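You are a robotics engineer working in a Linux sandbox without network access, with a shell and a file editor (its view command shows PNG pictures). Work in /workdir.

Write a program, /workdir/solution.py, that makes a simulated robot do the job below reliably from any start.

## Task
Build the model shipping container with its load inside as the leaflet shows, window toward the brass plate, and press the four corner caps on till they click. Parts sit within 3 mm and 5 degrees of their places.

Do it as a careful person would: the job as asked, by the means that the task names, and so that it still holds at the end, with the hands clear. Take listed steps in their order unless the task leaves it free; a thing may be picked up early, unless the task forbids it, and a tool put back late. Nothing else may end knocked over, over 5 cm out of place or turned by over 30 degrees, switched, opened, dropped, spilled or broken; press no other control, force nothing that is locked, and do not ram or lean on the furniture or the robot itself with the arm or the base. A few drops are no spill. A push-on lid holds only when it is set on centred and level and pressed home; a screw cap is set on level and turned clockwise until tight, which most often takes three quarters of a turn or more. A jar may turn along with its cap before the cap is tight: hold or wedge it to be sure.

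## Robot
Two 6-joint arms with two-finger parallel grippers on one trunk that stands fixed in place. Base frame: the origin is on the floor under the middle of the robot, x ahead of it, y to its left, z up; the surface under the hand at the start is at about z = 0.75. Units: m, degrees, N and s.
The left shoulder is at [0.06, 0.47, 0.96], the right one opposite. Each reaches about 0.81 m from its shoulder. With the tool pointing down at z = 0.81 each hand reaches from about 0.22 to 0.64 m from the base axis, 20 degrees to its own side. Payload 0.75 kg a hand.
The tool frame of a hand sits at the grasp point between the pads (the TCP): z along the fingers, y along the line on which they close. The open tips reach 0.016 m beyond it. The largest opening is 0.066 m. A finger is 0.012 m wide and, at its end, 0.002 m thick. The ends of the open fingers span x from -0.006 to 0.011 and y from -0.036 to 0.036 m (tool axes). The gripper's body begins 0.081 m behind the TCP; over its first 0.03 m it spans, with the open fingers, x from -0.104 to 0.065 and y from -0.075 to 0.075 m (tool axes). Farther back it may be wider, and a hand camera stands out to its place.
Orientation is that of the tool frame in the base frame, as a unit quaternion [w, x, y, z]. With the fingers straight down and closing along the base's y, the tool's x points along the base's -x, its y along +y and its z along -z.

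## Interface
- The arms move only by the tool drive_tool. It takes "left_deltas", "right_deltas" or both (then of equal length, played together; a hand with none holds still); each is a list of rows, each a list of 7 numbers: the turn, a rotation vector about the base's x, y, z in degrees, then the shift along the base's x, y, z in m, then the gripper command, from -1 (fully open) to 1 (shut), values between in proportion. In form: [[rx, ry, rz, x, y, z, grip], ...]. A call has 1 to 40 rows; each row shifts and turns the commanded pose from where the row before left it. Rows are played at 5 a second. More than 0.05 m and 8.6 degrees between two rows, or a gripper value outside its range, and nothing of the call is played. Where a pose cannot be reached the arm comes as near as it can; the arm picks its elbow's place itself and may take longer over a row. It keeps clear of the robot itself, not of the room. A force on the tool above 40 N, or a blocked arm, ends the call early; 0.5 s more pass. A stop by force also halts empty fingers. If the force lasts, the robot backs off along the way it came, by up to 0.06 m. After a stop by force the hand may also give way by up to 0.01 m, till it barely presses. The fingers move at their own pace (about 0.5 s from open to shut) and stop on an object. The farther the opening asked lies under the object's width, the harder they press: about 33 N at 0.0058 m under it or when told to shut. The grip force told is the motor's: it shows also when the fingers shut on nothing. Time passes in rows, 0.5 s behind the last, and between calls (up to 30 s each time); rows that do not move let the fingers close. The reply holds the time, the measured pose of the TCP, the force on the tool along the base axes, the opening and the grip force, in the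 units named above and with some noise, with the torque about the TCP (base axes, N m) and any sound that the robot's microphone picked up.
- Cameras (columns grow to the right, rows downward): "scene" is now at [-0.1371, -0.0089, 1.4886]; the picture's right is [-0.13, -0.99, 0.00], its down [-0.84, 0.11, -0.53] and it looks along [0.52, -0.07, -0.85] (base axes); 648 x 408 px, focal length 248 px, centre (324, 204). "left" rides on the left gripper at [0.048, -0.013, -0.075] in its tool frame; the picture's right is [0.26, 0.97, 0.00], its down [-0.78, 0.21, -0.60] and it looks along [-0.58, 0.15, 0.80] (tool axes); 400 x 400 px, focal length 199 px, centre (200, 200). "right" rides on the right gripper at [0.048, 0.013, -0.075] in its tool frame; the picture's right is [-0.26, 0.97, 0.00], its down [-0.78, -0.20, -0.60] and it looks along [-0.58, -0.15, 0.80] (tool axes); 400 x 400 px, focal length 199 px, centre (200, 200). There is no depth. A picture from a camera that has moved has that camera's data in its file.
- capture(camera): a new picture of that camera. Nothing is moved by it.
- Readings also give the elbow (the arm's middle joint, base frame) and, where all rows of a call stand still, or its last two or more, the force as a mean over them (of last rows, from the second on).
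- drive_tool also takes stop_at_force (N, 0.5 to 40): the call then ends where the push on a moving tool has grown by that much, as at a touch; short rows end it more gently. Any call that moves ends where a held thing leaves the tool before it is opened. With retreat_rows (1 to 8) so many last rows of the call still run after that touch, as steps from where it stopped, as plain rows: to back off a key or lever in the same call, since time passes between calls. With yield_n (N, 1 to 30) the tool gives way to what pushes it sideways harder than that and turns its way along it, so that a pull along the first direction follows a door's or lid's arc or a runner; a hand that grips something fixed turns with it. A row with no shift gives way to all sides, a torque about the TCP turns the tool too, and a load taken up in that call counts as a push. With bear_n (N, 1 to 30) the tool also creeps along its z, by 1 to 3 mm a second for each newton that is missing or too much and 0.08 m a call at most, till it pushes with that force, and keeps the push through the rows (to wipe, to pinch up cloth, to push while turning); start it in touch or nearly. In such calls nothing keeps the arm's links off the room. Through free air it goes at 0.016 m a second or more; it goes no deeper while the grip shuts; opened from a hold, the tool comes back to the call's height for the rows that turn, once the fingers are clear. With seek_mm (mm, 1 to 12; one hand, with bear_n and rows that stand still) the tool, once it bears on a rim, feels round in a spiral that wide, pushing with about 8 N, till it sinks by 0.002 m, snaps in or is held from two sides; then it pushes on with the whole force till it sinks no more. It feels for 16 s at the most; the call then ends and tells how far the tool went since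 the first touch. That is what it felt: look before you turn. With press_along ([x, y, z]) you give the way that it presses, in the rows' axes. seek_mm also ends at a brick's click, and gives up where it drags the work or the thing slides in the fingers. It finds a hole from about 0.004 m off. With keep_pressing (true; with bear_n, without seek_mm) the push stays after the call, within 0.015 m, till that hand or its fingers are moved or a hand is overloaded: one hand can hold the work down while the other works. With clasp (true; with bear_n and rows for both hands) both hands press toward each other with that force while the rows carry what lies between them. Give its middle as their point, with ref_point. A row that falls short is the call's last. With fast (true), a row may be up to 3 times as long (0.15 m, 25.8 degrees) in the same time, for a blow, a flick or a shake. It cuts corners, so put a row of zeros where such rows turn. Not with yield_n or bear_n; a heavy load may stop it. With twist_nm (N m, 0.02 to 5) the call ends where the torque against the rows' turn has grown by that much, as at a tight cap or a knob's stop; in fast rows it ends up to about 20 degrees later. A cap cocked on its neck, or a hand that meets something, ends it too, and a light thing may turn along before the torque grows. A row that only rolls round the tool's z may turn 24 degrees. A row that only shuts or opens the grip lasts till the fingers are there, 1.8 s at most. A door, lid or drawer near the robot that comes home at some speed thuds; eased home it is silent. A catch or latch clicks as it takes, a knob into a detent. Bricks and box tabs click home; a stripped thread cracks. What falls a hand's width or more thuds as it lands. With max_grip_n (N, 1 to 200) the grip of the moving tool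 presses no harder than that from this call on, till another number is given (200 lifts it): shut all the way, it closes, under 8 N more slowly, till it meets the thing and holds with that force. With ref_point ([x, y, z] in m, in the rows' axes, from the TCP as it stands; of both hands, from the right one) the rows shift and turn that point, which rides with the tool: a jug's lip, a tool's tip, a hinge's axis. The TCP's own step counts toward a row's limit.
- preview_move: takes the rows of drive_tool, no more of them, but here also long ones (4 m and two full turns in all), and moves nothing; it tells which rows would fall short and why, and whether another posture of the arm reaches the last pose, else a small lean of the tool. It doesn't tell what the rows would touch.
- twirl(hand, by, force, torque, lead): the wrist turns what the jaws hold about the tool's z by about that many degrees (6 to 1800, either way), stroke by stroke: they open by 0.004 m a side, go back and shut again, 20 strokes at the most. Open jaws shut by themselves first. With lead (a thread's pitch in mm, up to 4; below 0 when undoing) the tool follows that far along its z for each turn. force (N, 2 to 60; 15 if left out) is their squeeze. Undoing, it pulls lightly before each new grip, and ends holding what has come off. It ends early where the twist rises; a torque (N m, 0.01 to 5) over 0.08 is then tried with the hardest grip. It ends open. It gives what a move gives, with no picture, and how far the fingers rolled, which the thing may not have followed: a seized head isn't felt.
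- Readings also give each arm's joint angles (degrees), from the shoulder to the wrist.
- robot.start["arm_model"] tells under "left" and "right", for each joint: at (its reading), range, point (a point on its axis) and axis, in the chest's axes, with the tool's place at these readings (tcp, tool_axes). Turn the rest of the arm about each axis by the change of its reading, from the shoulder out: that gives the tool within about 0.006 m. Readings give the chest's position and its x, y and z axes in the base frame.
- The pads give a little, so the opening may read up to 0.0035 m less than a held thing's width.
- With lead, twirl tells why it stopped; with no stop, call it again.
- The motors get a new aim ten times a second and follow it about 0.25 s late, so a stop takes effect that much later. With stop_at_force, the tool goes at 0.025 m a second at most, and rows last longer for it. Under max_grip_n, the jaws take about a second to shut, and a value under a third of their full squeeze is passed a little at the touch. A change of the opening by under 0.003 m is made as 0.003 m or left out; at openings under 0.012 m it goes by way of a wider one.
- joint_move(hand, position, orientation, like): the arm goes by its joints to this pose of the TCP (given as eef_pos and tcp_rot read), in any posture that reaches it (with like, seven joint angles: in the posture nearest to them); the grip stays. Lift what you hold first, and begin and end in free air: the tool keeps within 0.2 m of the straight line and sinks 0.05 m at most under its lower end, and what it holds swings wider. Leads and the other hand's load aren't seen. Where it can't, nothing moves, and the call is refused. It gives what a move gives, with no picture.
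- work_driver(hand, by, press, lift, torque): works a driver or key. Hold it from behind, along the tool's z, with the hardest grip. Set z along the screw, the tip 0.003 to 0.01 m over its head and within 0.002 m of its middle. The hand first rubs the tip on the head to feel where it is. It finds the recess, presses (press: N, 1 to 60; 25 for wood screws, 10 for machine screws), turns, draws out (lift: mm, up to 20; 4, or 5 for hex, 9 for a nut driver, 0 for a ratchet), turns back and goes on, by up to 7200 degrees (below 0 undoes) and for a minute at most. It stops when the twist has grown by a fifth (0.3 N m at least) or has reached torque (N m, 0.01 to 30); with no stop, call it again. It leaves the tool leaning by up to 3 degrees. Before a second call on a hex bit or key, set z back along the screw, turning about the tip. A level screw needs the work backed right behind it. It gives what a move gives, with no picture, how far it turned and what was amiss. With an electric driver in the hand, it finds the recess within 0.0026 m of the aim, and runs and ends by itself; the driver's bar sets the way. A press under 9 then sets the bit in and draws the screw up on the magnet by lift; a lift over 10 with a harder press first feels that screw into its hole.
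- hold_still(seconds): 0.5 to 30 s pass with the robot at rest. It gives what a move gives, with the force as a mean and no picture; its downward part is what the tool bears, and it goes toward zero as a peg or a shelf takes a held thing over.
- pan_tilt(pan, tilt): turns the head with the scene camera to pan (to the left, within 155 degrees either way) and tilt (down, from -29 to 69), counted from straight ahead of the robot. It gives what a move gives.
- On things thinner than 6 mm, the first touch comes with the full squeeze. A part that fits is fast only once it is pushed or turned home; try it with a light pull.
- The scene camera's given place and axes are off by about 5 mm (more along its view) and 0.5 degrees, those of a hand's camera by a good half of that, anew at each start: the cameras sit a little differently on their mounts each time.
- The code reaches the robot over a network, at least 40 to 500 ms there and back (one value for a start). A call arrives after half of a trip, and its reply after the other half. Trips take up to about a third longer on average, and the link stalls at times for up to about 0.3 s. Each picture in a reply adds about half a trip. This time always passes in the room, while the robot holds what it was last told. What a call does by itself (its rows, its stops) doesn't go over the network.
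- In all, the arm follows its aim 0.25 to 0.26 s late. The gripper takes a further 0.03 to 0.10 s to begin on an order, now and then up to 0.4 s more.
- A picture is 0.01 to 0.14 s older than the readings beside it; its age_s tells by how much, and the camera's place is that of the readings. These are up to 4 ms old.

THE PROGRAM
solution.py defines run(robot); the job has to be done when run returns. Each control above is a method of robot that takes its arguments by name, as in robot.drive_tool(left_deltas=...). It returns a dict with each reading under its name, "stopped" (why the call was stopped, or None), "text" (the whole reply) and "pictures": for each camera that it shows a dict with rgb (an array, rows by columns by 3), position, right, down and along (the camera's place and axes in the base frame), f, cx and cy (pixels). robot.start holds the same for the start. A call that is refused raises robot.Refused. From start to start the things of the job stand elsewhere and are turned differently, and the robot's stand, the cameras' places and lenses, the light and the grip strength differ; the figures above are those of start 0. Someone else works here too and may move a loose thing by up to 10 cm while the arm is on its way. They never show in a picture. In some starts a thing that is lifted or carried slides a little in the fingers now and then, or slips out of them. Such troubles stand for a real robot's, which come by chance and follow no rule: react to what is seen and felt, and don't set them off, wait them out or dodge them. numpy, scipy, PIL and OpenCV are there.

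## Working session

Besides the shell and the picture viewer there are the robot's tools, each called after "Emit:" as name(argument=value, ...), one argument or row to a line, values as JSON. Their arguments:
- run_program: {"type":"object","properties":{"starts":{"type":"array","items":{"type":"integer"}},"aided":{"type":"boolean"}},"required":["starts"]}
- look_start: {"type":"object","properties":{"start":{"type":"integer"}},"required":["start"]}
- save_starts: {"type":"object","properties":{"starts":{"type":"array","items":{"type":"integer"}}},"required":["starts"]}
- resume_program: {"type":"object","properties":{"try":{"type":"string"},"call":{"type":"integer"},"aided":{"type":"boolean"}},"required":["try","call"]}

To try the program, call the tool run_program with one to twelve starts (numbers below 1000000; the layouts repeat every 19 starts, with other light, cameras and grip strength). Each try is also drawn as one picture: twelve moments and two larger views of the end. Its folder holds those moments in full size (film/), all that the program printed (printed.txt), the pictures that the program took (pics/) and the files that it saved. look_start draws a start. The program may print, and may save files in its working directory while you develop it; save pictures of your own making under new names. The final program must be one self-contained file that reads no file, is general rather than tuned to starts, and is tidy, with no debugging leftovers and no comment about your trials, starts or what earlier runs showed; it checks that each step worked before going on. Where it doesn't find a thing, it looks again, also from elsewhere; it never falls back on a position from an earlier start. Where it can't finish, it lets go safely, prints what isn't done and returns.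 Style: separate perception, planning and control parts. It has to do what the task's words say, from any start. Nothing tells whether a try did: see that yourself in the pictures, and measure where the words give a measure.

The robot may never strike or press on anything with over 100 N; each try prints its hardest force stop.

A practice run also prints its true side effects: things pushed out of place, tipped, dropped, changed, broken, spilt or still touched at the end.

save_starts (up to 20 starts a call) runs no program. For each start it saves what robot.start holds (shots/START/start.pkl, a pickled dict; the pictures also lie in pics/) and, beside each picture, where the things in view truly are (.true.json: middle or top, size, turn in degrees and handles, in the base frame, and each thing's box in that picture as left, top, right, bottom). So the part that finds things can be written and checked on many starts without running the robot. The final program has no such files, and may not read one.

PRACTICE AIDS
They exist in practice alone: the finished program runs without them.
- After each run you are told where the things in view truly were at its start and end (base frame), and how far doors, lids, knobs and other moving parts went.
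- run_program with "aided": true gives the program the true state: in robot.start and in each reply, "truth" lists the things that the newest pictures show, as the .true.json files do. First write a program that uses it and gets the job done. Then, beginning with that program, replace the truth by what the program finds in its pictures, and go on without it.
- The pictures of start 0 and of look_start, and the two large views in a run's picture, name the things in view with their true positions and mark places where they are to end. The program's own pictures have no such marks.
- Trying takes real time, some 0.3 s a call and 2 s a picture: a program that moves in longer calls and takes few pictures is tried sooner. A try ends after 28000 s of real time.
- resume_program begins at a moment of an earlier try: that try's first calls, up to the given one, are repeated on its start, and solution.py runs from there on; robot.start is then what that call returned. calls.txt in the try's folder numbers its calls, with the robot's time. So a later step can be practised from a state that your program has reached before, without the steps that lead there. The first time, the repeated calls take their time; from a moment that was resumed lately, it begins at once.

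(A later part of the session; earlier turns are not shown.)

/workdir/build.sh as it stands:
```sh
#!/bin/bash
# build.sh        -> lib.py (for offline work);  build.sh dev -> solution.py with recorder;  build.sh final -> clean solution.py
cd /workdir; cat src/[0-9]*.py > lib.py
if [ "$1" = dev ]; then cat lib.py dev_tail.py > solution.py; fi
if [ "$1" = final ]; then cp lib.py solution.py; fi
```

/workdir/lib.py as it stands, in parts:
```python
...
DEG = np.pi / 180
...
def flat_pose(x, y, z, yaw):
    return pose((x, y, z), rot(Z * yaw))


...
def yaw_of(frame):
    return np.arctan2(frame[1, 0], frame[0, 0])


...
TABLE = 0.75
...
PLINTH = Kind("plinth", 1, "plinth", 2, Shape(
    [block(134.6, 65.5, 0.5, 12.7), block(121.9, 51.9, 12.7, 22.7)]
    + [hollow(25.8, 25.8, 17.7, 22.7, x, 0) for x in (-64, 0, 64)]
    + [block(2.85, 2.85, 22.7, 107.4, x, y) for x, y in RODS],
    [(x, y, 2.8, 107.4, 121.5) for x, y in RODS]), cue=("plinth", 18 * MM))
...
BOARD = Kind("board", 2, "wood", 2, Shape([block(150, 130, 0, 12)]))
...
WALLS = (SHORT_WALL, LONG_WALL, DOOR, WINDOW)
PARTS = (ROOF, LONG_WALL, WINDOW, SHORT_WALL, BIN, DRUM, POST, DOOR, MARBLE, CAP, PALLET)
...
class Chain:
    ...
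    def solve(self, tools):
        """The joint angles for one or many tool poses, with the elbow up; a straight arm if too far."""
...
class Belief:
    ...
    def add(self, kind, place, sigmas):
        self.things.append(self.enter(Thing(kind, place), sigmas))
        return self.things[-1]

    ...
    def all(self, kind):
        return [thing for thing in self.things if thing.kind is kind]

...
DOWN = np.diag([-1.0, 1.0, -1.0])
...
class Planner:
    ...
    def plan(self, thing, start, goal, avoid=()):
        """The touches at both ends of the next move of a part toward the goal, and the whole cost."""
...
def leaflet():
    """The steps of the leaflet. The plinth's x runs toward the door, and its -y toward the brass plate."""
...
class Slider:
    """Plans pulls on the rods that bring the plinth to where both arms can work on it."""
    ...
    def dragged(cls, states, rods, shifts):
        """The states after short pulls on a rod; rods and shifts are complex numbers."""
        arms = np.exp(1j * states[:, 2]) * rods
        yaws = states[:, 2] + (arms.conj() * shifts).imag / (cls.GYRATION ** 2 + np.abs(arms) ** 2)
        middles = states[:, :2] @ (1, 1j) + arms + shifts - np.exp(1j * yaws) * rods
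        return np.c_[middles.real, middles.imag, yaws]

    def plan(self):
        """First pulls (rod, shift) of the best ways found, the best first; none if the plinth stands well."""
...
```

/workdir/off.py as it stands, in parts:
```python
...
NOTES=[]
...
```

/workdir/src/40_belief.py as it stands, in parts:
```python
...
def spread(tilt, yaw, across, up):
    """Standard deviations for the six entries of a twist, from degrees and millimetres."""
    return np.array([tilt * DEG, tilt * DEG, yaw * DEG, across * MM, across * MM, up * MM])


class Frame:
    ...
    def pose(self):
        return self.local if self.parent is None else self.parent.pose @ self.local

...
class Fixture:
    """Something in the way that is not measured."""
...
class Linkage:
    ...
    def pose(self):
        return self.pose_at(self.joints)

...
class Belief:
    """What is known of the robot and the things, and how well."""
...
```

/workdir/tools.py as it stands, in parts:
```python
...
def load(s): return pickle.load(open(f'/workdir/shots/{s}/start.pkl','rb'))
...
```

```bash
cd /workdir && cat src/75_grasp.py src/78_slide.py && cat c5.py b3.py b1.py off.py explib.py sv.py
```

```text
# ======================================================================================
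# Planning: grips, and how a part gets to its place
# ======================================================================================

class Grip:
    """A way to hold a part: closing along its y, leaning about that axis, more or less deep."""

    def __init__(self, kind, lean, shallow):
        matrix = rot(Y * lean) @ DOWN
        self.tool = pose(Z * kind.grip_height - matrix @ (3 * MM, 0, 10 * MM + shallow), matrix)
        self.cost = 0.5 * (min(abs(lean), 50 * DEG) / (25 * DEG)) ** 2 + shallow / (4 * MM)


class Station:
    """A pose where a part is taken up or put down, and how high it is lifted there."""

    def __init__(self, place, lift, turns, seat=False):
        self.place, self.lift, self.turns, self.seat = place, lift, turns, seat


class Touch:
    """How a hand meets a part at a station: by which grip, with the part turned how, opened how wide."""

    def __init__(self, hand, grip, turn_about, opening, station):
        self.hand, self.grip, self.turn, self.opening, self.station = hand, grip, turn_about, opening, station

    def tool(self, place):
        return place @ self.turn @ self.grip.tool


def way_up(tools):
    """The direction nearest to straight up in which open fingers pass along a part."""
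    up = Z - tools[..., :3, 1] * tools[..., 2:3, 1]
    return up / norm(up, -1)[..., None].clip(1e-6)


class Planner:
    """Finds grips that suit both ends of a move, by way of a free spot if there is none."""

    CLEAR = 40 * MM
    RELAY = 4.0

    def __init__(self, space):
        self.space, self.belief = space, space.belief

    def rate(self, hand, kind, grips, station, skip, roughly=False):
        """The cost of each grip at the station, with the best turn of the part and opening for it."""
        tools = station.place @ station.turns[:, None] @ np.array([grip.tool for grip in grips])
        costs = np.where((tools[..., 2, 2] < -0.55) & (np.abs(tools[..., 2, 1]) < 0.6), 0.0, np.inf)
        open_ = np.isfinite(costs)
        tools, lifted = tools[open_], tools[open_]
        lifted[:, 2, 3] += station.lift
        joints = hand.joints_for(tools)
        cost = strain(joints) + strain(hand.joints_for(lifted)) + 0.1 * joints[:, 5] ** 2 + 0.3 * (1 + tools[:, 2, 2])
        openings = np.minimum(np.maximum(kind.width + np.array([14, 6]) * MM, (22 * MM, 14 * MM)), WIDEST)
        wide, left = np.zeros(len(tools), int), np.flatnonzero(np.isfinite(cost))
        steps = np.array([0] if roughly else [0, 0.2, 0.5, 1]) * max(station.lift, self.CLEAR)
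        passing = np.repeat(tools[left, None], len(steps), 1)
        passing[..., :3, 3] += way_up(tools[left])[:, None] * steps[:, None]
        extras = []
        for opening in openings[int(roughly or station.seat):]:
            gaps = self.space.gaps(passing.reshape(-1, 4, 4), hand_balls(hand, opening), skip).reshape(-1, len(steps))
            extras.append(np.where(gaps.min(1) > 1 * MM, np.maximum(1 - gaps.min(1) / (5 * MM), 0) * 1.5, np.inf))
        extras = np.array(extras) + np.array([0, 0.7])[:len(extras), None]
        cost[left] += extras.min(0)
        wide[left] = extras.argmin(0) + 2 - len(extras)
        costs[open_], widths = cost, np.zeros(costs.shape)
        widths[open_] = openings[wide]
        best, each = costs.argmin(0), np.arange(len(grips))
        return costs[best, each], [Touch(hand, grips[index], station.turns[best[index]], widths[best[index], index], station)
                                   for index in each]

    def table(self, thing, grips, station, roughly=False):
        """The costs and touches of all grips of both hands at a station."""
        rated = [self.rate(hand, thing.kind, grips, station, [thing], roughly) for hand in self.belief.hands.values()]
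        return np.concatenate([costs for costs, _ in rated]), [touch for _, touches in rated for touch in touches]

    def spots(self, thing, avoid):
        """Free level spots to put a part down, well apart from each other."""
        area = Finder.AREA[::7].copy()
        area[:, 2] = ground(self.belief, area)
        reach = min(thing.shape.radius, 45 * MM) + 14 * MM
        ring = np.array([rot(Z * angle)[:, 0] * reach for angle in np.arange(8) * np.pi / 4])
        level = np.all([ground(self.belief, area + step) == area[:, 2] for step in ring], 0)
        area = area[level & (self.belief.table_room(area) > reach + 15 * MM) & (area[:, 0] < 0.58)]
        room = np.full(len(area), 0.1)
        for body in self.belief.things + self.belief.fixtures:
            if body is not thing and getattr(body, "kind", None) is not BOARD:
                room = np.minimum(room, body.solid.distance(apply(inverse(body.pose), area + Z * 8 * MM)))
        chosen = []
        for index in np.argsort(-room):
            if room[index] > reach and all(norm(area[index] - other) > 0.06 for other in chosen + avoid):
                chosen.append(area[index])
        return chosen[:24]

    def plan(self, thing, start, goal, avoid=()):
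        """The touches at both ends of the next move of a part toward the goal, and the whole cost."""
        kind = thing.kind
        upright = abs(start.place[2, 2]) > 0.7 if len(kind.turns) > (kind.folds or 24) else start.place[2, 2] > 0.7
        leans = np.arange(-42, 43, 7) if upright else np.arange(-175, 181, 5)
        grips = [Grip(kind, lean * DEG, shallow * MM) for lean in leans for shallow in (0, 2.5)]
        own = np.tile([grip.cost for grip in grips], 2)
        (first, takes), (last, leaves) = self.table(thing, grips, start), self.table(thing, grips, goal)
        best = np.argmin(first + own + last)
        direct = (first + own + last)[best]
        if direct < 1.5 * self.RELAY:
            return takes[best], leaves[best], direct
        stations = self.stopovers(thing, upright, list(avoid))
        costs = np.array([self.table(thing, grips, station, True)[0] + extra for station, extra in stations])
        checked = {}
        while len(stations):
            onward = (costs + own + last).min(1) + self.RELAY
            onward = np.minimum(onward, (costs + own + (costs + onward[:, None]).min(0)).min(1) + self.RELAY)
            totals = first + own + costs + onward[:, None]
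            index, choice = np.unravel_index(totals.argmin(), totals.shape)
            if totals.min() >= direct:
                break
            if index in checked:
                return takes[choice], checked[index][choice], totals.min()
            exact, checked[index] = self.table(thing, grips, stations[index][0])
            costs[index] = exact + stations[index][1]
        if np.isfinite(direct):
            return takes[best], leaves[best], direct
        raise Trouble(f"no grip brings the {kind.name} to its place")

    def stopovers(self, thing, upright, avoid):
        """Stations on free spots, each with an extra cost."""
        kind, stations = thing.kind, []
        lying = [] if upright or kind.folds else [90]
        for spot, tipped in itertools.product(self.spots(thing, avoid), [0] + lying):
            spin = 2 * np.pi if tipped or not upright else 2 * np.pi / kind.folds if kind.folds else 0.1
            for yaw, askew in itertools.product(np.arange(0, spin, np.pi / 4 if not upright else np.pi / 8),
                                                (0,) if upright or kind is POST else (-10, 0, 10)):
                turns = kind.turns if upright else kind.turns[np.abs(kind.turns[:, 1, 1]) > 0.999]
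                place = flat_pose(*spot, yaw) @ kind.resting(rot(Y * (tipped + askew) * DEG))
                stations.append((Station(place, self.CLEAR, turns), abs(askew) / 10))
        return stations


# ======================================================================================
# Planning: the leaflet, and where the plinth has to stand for it
# ======================================================================================

class Seat:
    """A place on the plinth (in millimetres and degrees) for one part.

    depth: how far the part slides in. play: how far it may be off, along its x and y, and still go in.
    guides: the seats whose parts make the recess or the slots for it.
    """

    def __init__(self, kind, x, y, z, depth, play, yaw=0, guides=()):
        self.kind, self.guides, self.part = kind, guides, None
        self.local = flat_pose(x * MM, y * MM, z * MM, yaw * DEG)
        self.depth, self.play = depth * MM, np.array(play) * MM
        self.lift = self.depth + 16 * MM

    def target(self, plinth):
        """Where the part has to go, given where its guides have come to stand."""
        place = self.local
        if len(self.guides) == 1:
            below = self.guides[0].part.local
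            place = flat_pose(*below[:2, 3], place[2, 3], yaw_of(below))
        elif self.guides:
            first, second = (apply(guide.part.local, Z * POST.height + 6 * MM * np.round(
                unit((self.local - guide.local)[:3, 3]) * 0.7)) for guide in self.guides)
            along = (second - first) * np.sign((second - first) @ place[:3, 0])
            place = flat_pose(*(first + second)[:2] / 2, place[2, 3], np.arctan2(along[1], along[0]))
        return plinth.pose @ place

    def station(self, plinth):
        return Station(self.target(plinth), self.lift, self.kind.turns, seat=True)


def leaflet():
    """The steps of the leaflet. The plinth's x runs toward the door, and its -y toward the brass plate."""
    pallets = [Seat(PALLET, x, 0, 17.7, 5, (0.9, 0.9)) for x in (-64, 0, 64)]
    load = [Seat(kind, x, 0, 28.7, 5, (0.9, 0.9), guides=[pallet])
            for kind, x, pallet in zip((BIN, MARBLE, DRUM), (-64, 0, 64), pallets)]
    posts = [Seat(POST, x, y, 22.7, 99, (0.9, 0.9)) for x, y in RODS]

    def wall(kind, first, second):
        x, y = np.mean([RODS[first], RODS[second]], 0)
        return Seat(kind, x, y, 22.7, 85, (1.1, 0.7), 90 if x else 0, [posts[first], posts[second]])

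    return [pallets, load, [Seat(BIN, -64, 0, 57.7, 4, (0.9, 0.9), guides=load[:1])], posts,
            [wall(SHORT_WALL, 0, 1), wall(LONG_WALL, 1, 3)], [wall(WINDOW, 0, 2), wall(DOOR, 2, 3)],
            [Seat(ROOF, 0, 0, 107.7, 14, (0.9, 0.9))], [Seat(CAP, x, y, 111.7, 10, (0.9, 0.9)) for x, y in RODS]]


def effort(side, seat, states):
    """Roughly what it costs that arm to reach over the seat, for each (x, y, yaw) of the plinth."""
    count, leans = seat.kind.folds or 8, np.arange(0, 43, 7) * DEG
    turns = np.exp(1j * (states[:, 2:] + yaw_of(seat.local) + np.arange(count) * 2 * np.pi / count))
    shoulder = Chain(side).shoulder
    spots = states[:, :2] @ (1, 1j) + np.exp(1j * states[:, 2]) * (seat.local[:2, 3] @ (1, 1j)) - shoulder[:2] @ (1, 1j)
    flat = np.abs(spots[:, None, None] + 0.21 * turns[..., None] * np.sin(leans)).min(1)
    height = TABLE + seat.local[2, 3] + seat.lift + seat.kind.grip_height + 0.21 * np.cos(leans) - shoulder[2]
    stretch = np.maximum(np.hypot(flat, height) - 0.565, 0) / 0.025
    return np.minimum((0.5 * (leans / (25 * DEG)) ** 2 + 1.2 * stretch ** 2 + 9 * (stretch > 1.1)).min(1), 12)


def side_of(thing):
    return 1 if thing.middle[1] > -0.03 else -1


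class Slider:
    """Plans pulls on the rods that bring the plinth to where both arms can work on it."""

    GYRATION = 0.15
    CELL = 4 * MM
    CORNER = np.array([0.1, -0.5])

    def __init__(self, belief, plinth, seats):
        self.belief, self.plinth = belief, plinth
        self.seats = [seat for seat in seats if not seat.part]
        self.loose = [thing for thing in belief.things if thing.parent is None and thing is not plinth]
        cells = np.mgrid[:175, :250].reshape(2, -1).T * self.CELL + self.CORNER
        points = np.c_[cells, np.full(len(cells), TABLE + 8 * MM)]
        room = belief.table_room(points) + 25 * MM
        for body in self.loose + belief.fixtures:
            room = np.minimum(room, body.solid.distance(apply(inverse(body.pose), points)))
        self.room = room.reshape(175, 250)
        rim = PLINTH.shape.marks[PLINTH.shape.marks[:, 0, 2] < MM, 0]
        self.outline = rim[np.r_[::8, np.argsort(-norm(rim, 1))[:8]], :2] @ (1, 1j)

    def clearance(self, states):
        points = (states[:, :2] - self.CORNER) @ (1, 1j) + np.exp(1j * states[:, 2]) * self.outline[:, None]
        cells = np.int32(np.array([points.real, points.imag]) / self.CELL + 0.5)
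        return self.room[cells[0].clip(0, 174), cells[1].clip(0, 249)].min(0)

    def cost(self, states):
        """The effort of all that is left to build, each part being set by the arm on whose side it lies."""
        total = 0
        for kind in PARTS:
            seats = [seat for seat in self.seats if seat.kind is kind]
            if seats:
                left, right = (np.array([effort(side, seat, states) for seat in seats]) for side in (1, -1))
                relay = 12 if kind in WALLS else Planner.RELAY
                left, right = np.minimum(left, right + relay), np.minimum(right, left + relay)
                count = sum(side_of(thing) > 0 for thing in self.loose if thing.kind is kind)
                total = total + right.sum(0) + np.sort(left - right, 0)[:count].sum(0)
        return total

    @classmethod
    def dragged(cls, states, rods, shifts):
        """The states after short pulls on a rod; rods and shifts are complex numbers."""
        arms = np.exp(1j * states[:, 2]) * rods
        yaws = states[:, 2] + (arms.conj() * shifts).imag / (cls.GYRATION ** 2 + np.abs(arms) ** 2)
        middles = states[:, :2] @ (1, 1j) + arms + shifts - np.exp(1j * yaws) * rods
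        return np.c_[middles.real, middles.imag, yaws]

    def plan(self):
        """First pulls (rod, shift) of the best ways found, the best first; none if the plinth stands well."""
        states = np.array([[*self.plinth.pose[:2, 3], yaw_of(self.plinth.pose)]])
        pulls = np.array([(complex(x, y) * MM, length * np.exp(1j * angle)) for x, y in RODS
                          for angle in np.arange(16) * np.pi / 8 for length in (0.025, 0.05, 0.08, 0.12)])
        bar, least = self.cost(states)[0], min(self.clearance(states)[0] - MM, 9 * MM)
        spent, firsts, found = np.zeros(1), None, []
        for _ in range(4):
            before, pull = np.divmod(np.arange(len(states) * len(pulls)), len(pulls))
            states, (rods, shifts) = states[before], pulls[pull].T
            start = states[:, :2] @ (1, 1j) + np.exp(1j * states[:, 2]) * rods
            good = np.any([np.maximum(np.abs(start - shoulder), np.abs(start + shifts - shoulder)) < 0.62
                           for shoulder in (0.06 + 0.47j, 0.06 - 0.47j)], 0)
            for _ in range(6):
                states = self.dragged(states, rods, shifts / 6)
                good[good] = self.clearance(states[good]) > least
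            spent = spent[before] + 0.8 + 6 * np.abs(shifts)
            firsts = pull if firsts is None else firsts[before]
            order = np.flatnonzero(good)[np.argsort(spent[good], kind="stable")]
            order = order[np.unique(np.round(states[order] / (0.012, 0.015, 5 * DEG)), axis=0, return_index=True)[1]]
            if not len(order):
                break
            totals = self.cost(states[order]) + spent[order]
            found += [(total, first, state) for total, first, state in zip(totals, firsts[order], states[order]) if total < bar - 0.3]
            kept = order[np.argsort(totals)[:40]]
            states, spent, firsts = states[kept], spent[kept], firsts[kept]
        found.sort(key=lambda item: item[0])
        note("slide", bar, found[:1])
        return [pulls[first] for first in dict.fromkeys(item[1] for item in found)][:10]
from b3 import *
def world(s):
    B,S,pics,T,fits=boot(s); sc=mk(S,scene_of(f'009_start{s}'),'scene'); S.observe(sc); F=Finder(S); P=pics+[sc]; NOTES.clear()
    A=F.AREA
    ok=F.face_brass_plate(B.things[0],P)
    for side in (1,-1): F.find(P,BOARD,1,A[(np.abs(A[:,0]-.47)<.12)&(np.abs(A[:,1]*side-.3)<.22)][::3])
    for k in PARTS:
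        for th in F.find(P,k,k.count):
            if k in WALLS: B.fixtures.append(Fixture(k.rack,th.pose))
    F.outline_table(P)
    return B,S,F,P,T
if __name__=='__main__':
  for s in map(int,sys.argv[1:]):
    t0=time.time(); B,S,F,P,T=world(s)
    print('START',s,'time %.1f'%(time.time()-t0),NOTES[0],'yaw',round(yaw_of(B.things[0].pose)/DEG),[t['yaw'] for t in T if 'plinth' in t['name']],[(b.middle[:2].round(3)) for b in B.all(BOARD)])
    out=[]; print('    table edge',[round(float(.4-B.table_room(np.array([[.4,y,0]]))[0]),3) for y in (-.1,)])
    for _,n,v,f,m in NOTES[1:]:
        c=[t for t in T if NAMES[t['name']].name==n]; d=min([norm(np.array(t['centre'])-m) for t in c],default=-.001)
        if d>.007 or f<.62 or v<.6: out.append('%s %.2f/%.2f%s'%(n[:5],v,f,' d%.0f'%(d*1000) if d>.002 else ''))
    print('   ',' | '.join(out),'missing',[(k.name,k.count-len(B.all(k))) for k in PARTS+(BOARD,) if len(B.all(k))<k.count])
    print('    tilted',[(t.kind.name,round(tilt_of(t.pose)/DEG)) for t in B.things if tilt_of(t.pose)>2*DEG],'truth',[(t['name'][6:],t['tilt']) for t in T if t['tilt']])
    pickle.dump(([(t.kind.name,t.pose) for t in B.things],B.table_sides),open(f'tmp/world{s}.pkl','wb'))
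from off import *
import sys,collections
def boot(s,run=None):
    B=Belief(); S=Sight(B); run=run or f'009_start{s}'
    T=truth(s); t=[t for t in T if 'plinth' in t['name']][0]
    pl=B.add(PLINTH,tpose(t),spread(.03,1,3,.3))
    pics=[mk(S,c,c['cam']) for c in caps(run)]
    def size(p):
        H=p.hand; B.read(H,p.joints,p.opening); tr=S.traces(p,[pl]); return len(tr[0].points) if tr else 0
    order=sorted(pics,key=size,reverse=True)
    fits=[]
    for p in order:
        r=S.observe(p); fits.append(r[pl].fit if r else 0)
    for p in pics: B.read(p.hand,p.joints,p.opening); p.pose=p.camera.pose
    return B,S,pics,T,fits
if __name__=='__main__':
  acc=collections.defaultdict(list)
  for s in range(12):
    B,S,pics,T,fits=boot(s); print(s,np.array(fits),[np.median(v,0) for v in S.whites.values()])
    for t in T:
        if 'plinth' not in t['name'] and t['tilt']==0: B.add(NAMES[t['name']],tpose(t),spread(.1,1,1,.1))
    for p in pics:
        ti=p.tints()-p.white; eye=p.pose[:3,3]
        for th in B.things:
            if norm(th.middle-eye)>.42: continue
            P=apply(th.pose,th.kind.filling); v,ok=p.lookup(ti,P); ok=ok>0
            for o in B.things:
                if o is not th: ok&=~o.shape.hides(apply(inverse(o.pose),eye),apply(inverse(o.pose),P),.002)
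            acc[th.kind.name].append(v[ok])
  for k,v in acc.items():
    v=np.vstack(v); print('%12s'%k,len(v),*[np.percentile(v[:,i],[5,25,50,75,95]) for i in range(3)])
  pickle.dump({k:np.vstack(v) for k,v in acc.items()},open('tmp/col.pkl','wb'))
from off import *
import sys
for s in map(int,sys.argv[1:]):
    B=Belief(); S=Sight(B); run=f'009_start{s}'; t0=time.time()
    sc=mk(S,scene_of(run),'scene')
    g=np.mgrid[.33:.66:.008,-.3:.25:.008,0:180:6].reshape(3,-1).T
    P=np.tile(np.eye(4),(len(g),1,1)); P[:,:3,:3]=about(2,g[:,2]*DEG); P[:,:2,3]=g[:,:2]; P[:,2,3]=TABLE
    m=merit([sc],PLINTH,P,2.5); p,mm=anneal([sc],PLINTH,P[m.argmax()],np.diag(spread(0,3,5,0)),2.5,100)
    T=[t for t in truth(s) if 'plinth' in t['name']][0]
    print(s,'scene',sc.white,round(m.max(),2),round(mm,2),(p[:2,3]-T['centre'][:2])*1000,round(wrap(2*(yaw_of(p)-T['yaw']*DEG))/2/DEG,1),round(time.time()-t0,2))
    pl=B.add(PLINTH,p,spread(.03,2,8,.3)); ims=[]
    for c in caps(run):
        pic=mk(S,c,c['cam']); tr=S.traces(pic,[pl]); b=S.blur_of(tr[0]) if tr else 0
        r=S.observe(pic); ims.append(draw(pic,r.values(),1))
        print('%d/%.1f/%.2f'%(len(r[pl].points),b,r[pl].fit) if r else '-',end=' ')
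    print(); print('   ',(pl.pose[:2,3]-T['centre'][:2])*1000,round(wrap(2*(yaw_of(pl.pose)-T['yaw']*DEG))/2/DEG,1),round(time.time()-t0,2),[H.parent.errors[:6]/DEG for H in B.hands.values()])
    save('a',grid(ims,5))
import os; os.environ['OMP_NUM_THREADS']='1'
from lib import *; from tools import *; import time
np.set_printoptions(suppress=True,linewidth=220,precision=2)
def mk(S,c,h):
    if h=='scene': return S.picture(c)
    H=S.belief.hands[h]; T=camera_pose(c)@inverse(CAMERA_MOUNT[h])
    S.belief.read(H,H.parent.chain.solve(T),c['state'][h+'_gripper_width'] if 'state' in c else .066)
    return S.picture(c,H)
def draw(pic,traces,k=2,g=.7):
    im=up(gam(pic.rgb,g),k)
    for cs in pic.fingers:
        o=cv2.convexHull(np.int32(((pic.pixels(cs)+.5)*k).clip(-9000,9000))); cv2.polylines(im,[o],True,(0,255,255),1)
    for t in traces:
        t.locate()
        ok=np.abs(t.offsets)<.8 if hasattr(t,'offsets') and len(t.offsets)==len(t.points) else np.ones(len(t.points),bool)
        for (x,y),o in zip((t.pixels+.5)*k-.5,ok): cv2.circle(im,(int(x*16+.5),int(y*16+.5)),14,(255,0,255) if o and t.fit>.45 else (255,0,0) if t.fit>.45 else (255,255,0),-1,cv2.LINE_AA,4)
    return im
def scene_of(run):
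    L=pickle.load(open(f'/workdir/runs/{run}/log.pkl','rb'))
    return [r['pictures']['scene'] for t,r in L if t[0]=='cap' and t[1]=='scene'][0]
NAMES={'model plinth':PLINTH,'model pallet':PALLET,'model fruit bin':BIN,'model marble block':MARBLE,'model drum':DRUM,'corner post':POST,'long ribbed wall':LONG_WALL,'short ribbed wall':SHORT_WALL,'door panel':DOOR,'window panel':WINDOW,'container roof':ROOF}
def tpose(t):
    k=NAMES[t['name']]; return flat_pose(*t['centre'][:2],t['foot_top_z'][0],t['yaw']*DEG)
import lib as _lib
NOTES=[]
_lib.note=lambda *a: NOTES.append(a)
import numpy as np, pickle, json, time, os
from scipy.spatial.transform import Rotation as Rot
def qrot(q): return Rot.from_quat([q[1],q[2],q[3],q[0]]).as_matrix()
DOWN=np.array([[-1,0,0],[0,1,0],[0,0,-1.]])
def Rz(a): return Rot.from_euler('z',a,degrees=True).as_matrix()
def Ry(a): return Rot.from_euler('y',a,degrees=True).as_matrix()
def Rx(a): return Rot.from_euler('x',a,degrees=True).as_matrix()
SIDE={'left':1,'right':-1}
L1=np.hypot(.3,.06); A1=np.degrees(np.arctan2(.3,.06)); L2=.3; L3=.2
def fk(h,q):
    s=SIDE[h]
    R=Rz(-s*q[0]); p=np.array([.06,.47*s,.96])
    R=R@Ry(q[1]); p=p+R@[.06,0,.3]
    R=R@Ry(q[2]-90); p=p+R@[.3,0,0]
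    R=R@Rx(-s*q[3])@Ry(q[4])@Rx(-s*q[5]); p=p+R@[L3,0,0]
    return p,R@Ry(90)
def ik(h,p,R,near=None):
    s=SIDE[h]; w=np.array(p)-L3*R[:,2]-[.06,.47*s,.96]
    d=np.linalg.norm(w)
    if d>0.603 or d<0.15: return None
    q0=-s*np.degrees(np.arctan2(w[1],w[0])); el=np.degrees(np.arctan2(w[2],np.hypot(w[0],w[1])))
    a=np.degrees(np.arccos((L1**2+d*d-L2**2)/(2*L1*d))); b=np.degrees(np.arccos((d*d-L1**2-L2**2)/(2*L1*L2)))
    q1=A1-el-a; q2=b+90-A1
    M=(Rz(-s*q0)@Ry(q1+q2-90)).T@R@Ry(-90)
    e=Rot.from_matrix(M).as_euler('XYX',degrees=True)
    return np.array([q0,q1,q2,-s*e[0],e[1],-s*e[2]])
def tool(az,tilt,roll=0):
    "fingers lean toward azimuth az by tilt; roll 0 = camera on the near/lower side"
    return Rz(az)@Ry(-tilt)@DOWN@Rz(roll)
class Bot:
    def __init__(s,robot):
        s.r=robot; s.last=robot.start; s.log=[('start',robot.start)]
        s.grip={'left':-1,'right':-1}
        s.cmd={h:s.pose(h) for h in SIDE}
    def pose(s,h): return np.array(s.last[h+'_eef_pos']),qrot(s.last[h+'_tcp_rot'])
    def q(s,h): return np.delete(s.last[h+'_joint angles'],2)
    def note(s,tag,r):
        if 'left_eef_pos' in r: s.last=r
        s.log.append((tag,r)); return r
    def play(s,h,poses,hold=0,quiet=False,**k):
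        rows=[]; p0,R0=s.cmd[h]
        for p,R in poses:
            rows.append([*map(float,Rot.from_matrix(R@R0.T).as_rotvec(degrees=True)),*map(float,p-p0),s.grip[h]]); p0,R0=p,R
        rows+=[[0,0,0,0,0,0,s.grip[h]]]*hold
        for i in range(0,len(rows),40):
            r=s.r.drive_tool(**{h+'_deltas':rows[i:i+40]},**k)
            s.note(('go',h,p0,R0),r)
            if r['stopped']: break
        s.cmd[h]=(p0,R0)
        p1,R1=s.pose(h)
        odd=[l for l in r['text'].split('\n') if not l.startswith(('left_','right_','clock','chest','head','left joints','right joints'))]
        if not quiet or odd or r['stopped']: print('go',h,np.round(p0,4),'err',np.round((p1-p0)*1000,1),np.round(Rot.from_matrix(R1@R0.T).as_rotvec(degrees=True),1),r['stopped'],r[h+'_contact_force'],r[h+'_gripper_width'],odd)
        return r
    def go(s,h,p,R=None,step=0.04,astep=7,**k):
        p0,R0=s.cmd[h]; R=R0 if R is None else R
        dp=np.array(p)-p0; rv=Rot.from_matrix(R@R0.T).as_rotvec(degrees=True)
        n=int(max(1,np.ceil(np.linalg.norm(dp)/step),np.ceil(np.linalg.norm(rv)/astep)))
        return s.play(h,[(p0+dp*i/n,Rot.from_rotvec(rv*i/n,degrees=True).as_matrix()@R0) for i in range(1,n+1)],**k)
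    def jgo(s,h,p,R,**k):
        qa=ik(h,*s.cmd[h]); qb=ik(h,p,R)
        if qb is None or abs(qb[5])>172 or abs(qb[3])>172 or qb[4]>124 or qb[4]<12: print('unreachable',h,p,qb); return None
        if qa is None: qa=s.q(h)
        n=int(np.abs(qb-qa).sum()/7)+1
        while True:
            P=[s.cmd[h]]+[fk(h,qa+(qb-qa)*i/n) for i in range(1,n+1)]
            if all(np.linalg.norm(a[0]-b[0])<.045 and Rot.from_matrix(a[1]@b[1].T).magnitude()<np.radians(8) for a,b in zip(P,P[1:])): break
            n+=1
        return s.play(h,P[1:],**k)
    def cap(s,c):
        r=s.r.capture(camera=c); r=dict(r); r['state']=s.last
        return s.note(('cap',c),r)
    def dump(s):
        pickle.dump(s.log,open('log.pkl','wb'))
CAM={'left':np.array([.048,-.013,-.075]),'right':np.array([.048,.013,-.075])}
ALONG={'left':np.array([-.58,.15,.8]),'right':np.array([-.58,-.15,.8])}
def quat(R):
    x,y,z,w=Rot.from_matrix(R).as_quat(); return [float(w),float(x),float(y),float(z)]
OFF={'right':np.array([1.32,.49,-.6,-3.42,-.21,-2.9]),'left':np.array([.41,.13,-.28,-1.21,.11,-2.0])}
def true(h,p,R): return fk(h,ik(h,p,R)-OFF[h])
def jm(b,h,p,R):
    q=ik(h,p,R)
    r=b.note(('go',h,np.array(p),R),b.r.joint_move(hand=h,position=list(map(float,p)),orientation=quat(R),like=list(map(float,np.insert(q,2,0))))); b.cmd[h]=(np.array(p),R)
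    return r
MOUNT={'left':(np.array([48.2,-12.7,-73.9])/1000,Rot.from_rotvec([-31.163,-23.958,72.394],degrees=True).as_matrix()),'right':(np.array([48.3,12.8,-74.0])/1000,Rot.from_rotvec([-25.688,-33.37,100.77],degrees=True).as_matrix())}
def look(h,eye,at,az):
    "az: direction (for the left arm) in which the camera's line of sight leans from the fingers"
    s=SIDE[h]; eye=np.array(eye)*[1,s,1]; at=np.array([at[0],at[1]*s,.76]); a=(at-eye)/np.linalg.norm(at-eye)
    R=Rz(az*s)@DOWN; c=R@MOUNT[h][1][:,2]; ax=np.cross(c,a)
    R=Rot.from_rotvec(ax/np.linalg.norm(ax)*np.arccos(c@a)).as_matrix()@R
    return eye-R@MOUNT[h][0],R
MID=[((.27,.07,1.05),(.43,.0),-15),((.43,.17,1.03),(.46,.0),-80),((.33,.10,1.03),(.45,.12),30),((.33,.05,1.03),(.45,-.07),-45),((.47,.20,1.06),(.38,.05),-130)]
OUT=[((.29,.30,1.06),(.43,.30),0),((.40,.48,1.05),(.44,.28),-75),((.42,.22,1.06),(.44,.34),70),((.33,.40,1.10),(.40,.33),-30),((.55,.36,1.06),(.47,.28),-120)]
```

View /workdir/start0/pics/000_scene.png

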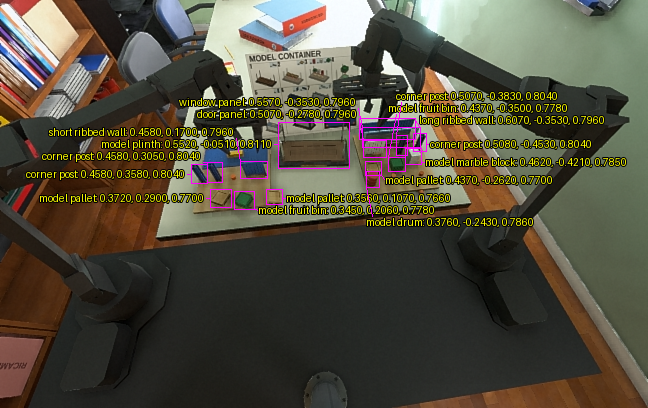

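```bash
cd /workdir && cat tools.py && cat solution.py | tail -30 && ls runs runs/009_start0 tmp | head -80
```

```text
import pickle, json, numpy as np, cv2
def load(s): return pickle.load(open(f'/workdir/shots/{s}/start.pkl','rb'))
def truth(s):
    out=[]
    for c in ('scene','left','right'):
        for t in json.load(open(f'/workdir/shots/{s}/pics/000_{c}.true.json'))['things']:
            if not any(o['name']==t['name'] and o['centre']==t['centre'] for o in out): out.append(t)
    return out
def save(name, rgb): cv2.imwrite(f'/workdir/tmp/{name}.png', rgb[...,::-1])
def up(im,k,inter=cv2.INTER_CUBIC): return cv2.resize(im,None,fx=k,fy=k,interpolation=inter)
def caps(run):
    L=pickle.load(open(f'/workdir/runs/{run}/log.pkl','rb'))
    return [dict(r['pictures'][t[1]],cam=t[1],tag=r.get('tag'),state=r['state']) for t,r in L if t[0]=='cap' and t[1]!='scene']
def gam(im,g=.6): return (255*(im/255.)**g).astype(np.uint8)
def grid(ims,nc):
    ims=list(ims)
    while len(ims)%nc: ims.append(ims[0]*0)
    return np.vstack([np.hstack(ims[i:i+nc]) for i in range(0,len(ims),nc)])
def crop(im,x,y,r,size=400):
    M=np.array([[size/2/r,0,size/2-(x+.5)*size/2/r-.5+size/4/r],[0,size/2/r,size/2-(y+.5)*size/2/r-.5+size/4/r]])
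    return cv2.warpAffine(im,M,(size,size),flags=cv2.INTER_CUBIC)
        return s.note(('cap',c),r)
    def dump(s):
        pickle.dump(s.log,open('log.pkl','wb'))
CAM={'left':np.array([.048,-.013,-.075]),'right':np.array([.048,.013,-.075])}
ALONG={'left':np.array([-.58,.15,.8]),'right':np.array([-.58,-.15,.8])}
def quat(R):
    x,y,z,w=Rot.from_matrix(R).as_quat(); return [float(w),float(x),float(y),float(z)]
OFF={'right':np.array([1.32,.49,-.6,-3.42,-.21,-2.9]),'left':np.array([.41,.13,-.28,-1.21,.11,-2.0])}
def true(h,p,R): return fk(h,ik(h,p,R)-OFF[h])
def jm(b,h,p,R):
    q=ik(h,p,R)
    r=b.note(('go',h,np.array(p),R),b.r.joint_move(hand=h,position=list(map(float,p)),orientation=quat(R),like=list(map(float,np.insert(q,2,0))))); b.cmd[h]=(np.array(p),R)
    return r
MOUNT={'left':(np.array([48.2,-12.7,-73.9])/1000,Rot.from_rotvec([-31.163,-23.958,72.394],degrees=True).as_matrix()),'right':(np.array([48.3,12.8,-74.0])/1000,Rot.from_rotvec([-25.688,-33.37,100.77],degrees=True).as_matrix())}
def look(h,eye,at,az):
    "az: direction (for the left arm) in which the camera's line of sight leans from the fingers"
    s=SIDE[h]; eye=np.array(eye)*[1,s,1]; at=np.array([at[0],at[1]*s,.76]); a=(at-eye)/np.linalg.norm(at-eye)
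    R=Rz(az*s)@DOWN; c=R@MOUNT[h][1][:,2]; ax=np.cross(c,a)
    R=Rot.from_rotvec(ax/np.linalg.norm(ax)*np.arccos(c@a)).as_matrix()@R
    return eye-R@MOUNT[h][0],R
MID=[((.27,.07,1.05),(.43,.0),-15),((.43,.17,1.03),(.46,.0),-80),((.33,.10,1.03),(.45,.12),30),((.33,.05,1.03),(.45,-.07),-45),((.47,.20,1.06),(.38,.05),-130)]
OUT=[((.29,.30,1.06),(.43,.30),0),((.40,.48,1.05),(.44,.28),-75),((.42,.22,1.06),(.44,.34),70),((.33,.40,1.10),(.40,.33),-30),((.55,.36,1.06),(.47,.28),-120)]
def run(robot):
    t=time.time(); b=Bot(robot)
    for h in SIDE: jm(b,h,*look(h,*OUT[0]))
    b.cap('scene')
    for h in SIDE:
        for v in [OUT[0]]+MID+OUT[2:]+[OUT[1]]:
            if b.jgo(h,*look(h,*v),quiet=True) is not None: b.cap(h)
    b.dump(); print('real',t,time.time()-t,'sim',b.last['clock'])
runs:
002_start1
003_start13
004_start13
005_start13
006_start13
007_start13
008_start13
009_start0
009_start1
009_start10
009_start11
009_start2
009_start3
009_start4
009_start5
009_start6
009_start7
009_start8
009_start9

runs/009_start0:
calls.txt
film
film.png
log.pkl
pics
printed.txt
solution.py

tmp:
a.png
all.txt
b.png
c.png
col.pkl
dyn.npy
fing.pkl
ims.pkl
m0.png
m1.png
m2.png
m3.png
m4.png
o1.txt
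o2.txt
poses.pkl
s13.png
s15.png
s16.png
world0.pkl
world1.pkl
world10.pkl
world11.pkl
world2.pkl
world3.pkl
world4.pkl
world5.pkl
world6.pkl
world7.pkl
world8.pkl
world9.pkl
```

```bash
cd /workdir && ./build.sh && cat > d1.py <<'EOF'
from off import *
import sys
KINDS={k.name:k for k in PARTS+(PLINTH,BOARD)}
def world(s):
    B=Belief(); things,sides=pickle.load(open(f'tmp/world{s}.pkl','rb')); B.table_sides=sides
    for n,p in things:
        th=B.add(KINDS[n],p,spread(.1,.1,.1,.1))
        if th.kind in WALLS: B.fixtures.append(Fixture(th.kind.rack,th.pose))
    for H in B.hands.values(): H.parent.joints=H.parent.chain.solve(pose((.36,.5*H.parent.chain.side,1.05),DOWN))
    return B
def slide(B,pl,seats,verbose=True):
    for i in range(8):
        t0=time.time(); S=Slider(B,pl,seats); pulls=S.plan()
        if verbose: print('  plinth',pl.pose[:2,3].round(3),round(yaw_of(pl.pose)/DEG),'cost %.1f'%NOTES[-1][1],[(round(t,1),np.r_[st[:2],st[2]/DEG].round(3)) for t,f,st in NOTES[-1][2]],pulls[:1] and np.round(pulls[0],3),'%.1fs'%(time.time()-t0))
        if not pulls: break
        st=np.array([[*pl.pose[:2,3],yaw_of(pl.pose)]])
        for _ in range(6): st=Slider.dragged(st,pulls[0][0],pulls[0][1]/6)
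        pl.local=flat_pose(*st[0,:2],TABLE,st[0,2])
if __name__=='__main__':
  np.set_printoptions(precision=3)
  for s in map(int,sys.argv[1:]):
    B=world(s); pl=B.all(PLINTH)[0]; steps=leaflet(); seats=sum(steps,[]); print('START',s)
    slide(B,pl,seats)
EOF
python d1.py 0 1 2 3 4 5 6 7 8 9 10 11
```

```text
START 0
  plinth [ 0.551 -0.051] -96 cost 40.9 [(np.float64(4.6), array([  0.355,  -0.042, -82.262]))] [-0.113-0.043j -0.05 +0.j   ] 0.3s
  plinth [ 0.519 -0.045] -87 cost 28.2 [(np.float64(3.5), array([  0.355,  -0.042, -82.262]))] [-0.113-0.043j -0.111-0.046j] 0.3s
  plinth [ 0.446 -0.064] -65 cost 4.8 [(np.float64(2.0), array([  0.355,  -0.042, -82.262]))] [ 0.113+0.043j -0.12 +0.j   ] 0.3s
  plinth [ 0.355 -0.042] -82 cost 0.5 [] [] 0.3s
START 1
  plinth [ 0.493 -0.066] 5 cost 39.2 [(np.float64(5.7), array([ 0.393, -0.05 , -9.534]))] [-0.113-0.043j -0.111+0.046j] 0.3s
  plinth [ 0.393 -0.05 ] -10 cost 4.2 [] [] 0.3s
START 2
  plinth [0.5   0.022] 22 cost 45.5 [(np.float64(7.4), array([ 0.384, -0.018,  5.904]))] [-0.113-0.043j -0.12 +0.j   ] 0.4s
  plinth [ 0.397 -0.   ] 9 cost 16.3 [(np.float64(5.9), array([ 0.384, -0.018,  5.904]))] [ 0.113+0.043j -0.01 -0.023j] 0.3s
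  plinth [ 0.384 -0.018] 6 cost 4.9 [] [] 0.3s
START 3
  plinth [ 0.463 -0.138] -85 cost 15.6 [(np.float64(5.2), array([  0.269,  -0.123, -91.105]))] [ 0.113+0.043j -0.05 +0.j   ] 0.3s
  plinth [ 0.43  -0.132] -93 cost 13.4 [(np.float64(4.1), array([  0.269,  -0.123, -91.105]))] [-0.113+0.043j -0.12 +0.j   ] 0.3s
  plinth [ 0.354 -0.142] -72 cost 4.2 [(np.float64(2.5), array([  0.296,  -0.128, -84.41 ]))] [ 0.113+0.043j -0.08 +0.j   ] 0.3s
  plinth [ 0.296 -0.128] -84 cost 1.2 [] [] 0.3s
START 4
  plinth [ 0.51 -0.06] -95 cost 18.3 [(np.float64(3.6), array([  0.345,  -0.023, -94.214]))] [-0.113-0.043j -0.12 +0.j   ] 0.3s
  plinth [ 0.428 -0.041] -75 cost 2.6 [(np.float64(2.1), array([  0.345,  -0.023, -94.214]))] [ 0.113+0.043j -0.12 +0.j   ] 0.3s
  plinth [ 0.345 -0.023] -94 cost 0.6 [] [] 0.3s
START 5
  plinth [ 0.445 -0.149] -18 cost 20.8 [(np.float64(3.2), array([  0.344,  -0.091, -24.806]))] [ 0.113-0.043j -0.111+0.046j] 0.4s
  plinth [ 0.344 -0.091] -25 cost 1.7 [] [] 0.3s
START 6
  plinth [ 0.458 -0.117] 2 cost 19.4 [(np.float64(3.5), array([  0.336,  -0.064, -22.065]))] [-0.113-0.043j -0.046+0.019j] 0.4s
  plinth [ 0.416 -0.111] -4 cost 11.2 [(np.float64(2.4), array([  0.336,  -0.064, -22.065]))] [-0.113-0.043j -0.085+0.085j] 0.3s
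  plinth [ 0.336 -0.064] -22 cost 0.9 [] [] 0.3s
START 7
  plinth [ 0.49  -0.009] -4 cost 57.6 [(np.float64(6.1), array([  0.389,  -0.055, -11.304]))] [-0.113-0.043j -0.074-0.031j] 0.3s
  plinth [ 0.416 -0.037] -2 cost 8.2 [(np.float64(4.8), array([  0.389,  -0.055, -11.304]))] [ 0.113-0.043j -0.035-0.035j] 0.3s
  plinth [ 0.389 -0.055] -11 cost 3.7 [] [] 0.3s
START 8
  plinth [ 0.502 -0.056] 14 cost 40.5 [(np.float64(6.9), array([ 0.385, -0.053, -3.863]))] [-0.113-0.043j -0.023-0.01j ] 0.3s
  plinth [ 0.48  -0.067] 13 cost 37.3 [(np.float64(5.9), array([ 0.385, -0.053, -3.863]))] [-0.113-0.043j -0.111+0.046j] 0.3s
  plinth [ 0.385 -0.053] -4 cost 4.4 [] [] 0.3s
START 9
  plinth [ 0.493 -0.15 ] -90 cost 36.4 [(np.float64(6.0), array([  0.323,  -0.127, -88.216]))] [-0.113-0.043j -0.08 +0.j   ] 0.3s
  plinth [ 0.438 -0.137] -77 cost 10.0 [(np.float64(4.7), array([  0.323,  -0.127, -88.216]))] [ 0.113+0.043j -0.12 +0.j   ] 0.3s
  plinth [ 0.356 -0.12 ] -97 cost 3.6 [(np.float64(3.2), array([  0.323,  -0.127, -88.216]))] [-0.113+0.043j -0.05 +0.j   ] 0.3s
  plinth [ 0.323 -0.127] -88 cost 2.1 [] [] 0.3s
START 10
  plinth [0.506 0.054] -97 cost 27.9 [(np.float64(5.5), array([  0.329,   0.024, -88.853]))] [-0.113-0.043j -0.08 +0.j   ] 0.3s
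  plinth [0.454 0.065] -83 cost 25.0 [(np.float64(4.2), array([  0.329,   0.024, -88.853]))] [ 0.113-0.043j -0.12 +0.j   ] 0.3s
  plinth [0.373 0.047] -104 cost 3.5 [(np.float64(2.7), array([  0.329,   0.024, -88.853]))] [-0.113-0.043j -0.074-0.031j] 0.3s
  plinth [0.329 0.024] -89 cost 1.4 [] [] 0.3s
START 11
  plinth [ 0.527 -0.053] 57 cost 56.2 [(np.float64(9.4), array([ 0.381, -0.026,  2.53 ]))] [-0.113-0.043j -0.12 +0.j   ] 0.3s
  plinth [ 0.447 -0.07 ] 36 cost 23.6 [(np.float64(7.9), array([ 0.381, -0.026,  2.53 ]))] [-0.113-0.043j -0.074+0.031j] 0.3s
  plinth [ 0.396 -0.058] 22 cost 19.5 [(np.float64(6.6), array([ 0.381, -0.026,  2.53 ]))] [ 0.113-0.043j -0.   -0.025j] 0.4s
  plinth [ 0.396 -0.074] 17 cost 10.3 [(np.float64(5.7), array([ 0.381, -0.026,  2.53 ]))] [-0.113-0.043j -0.031+0.074j] 0.3s
  plinth [ 0.381 -0.026] 3 cost 4.4 [] [] 0.3s
```

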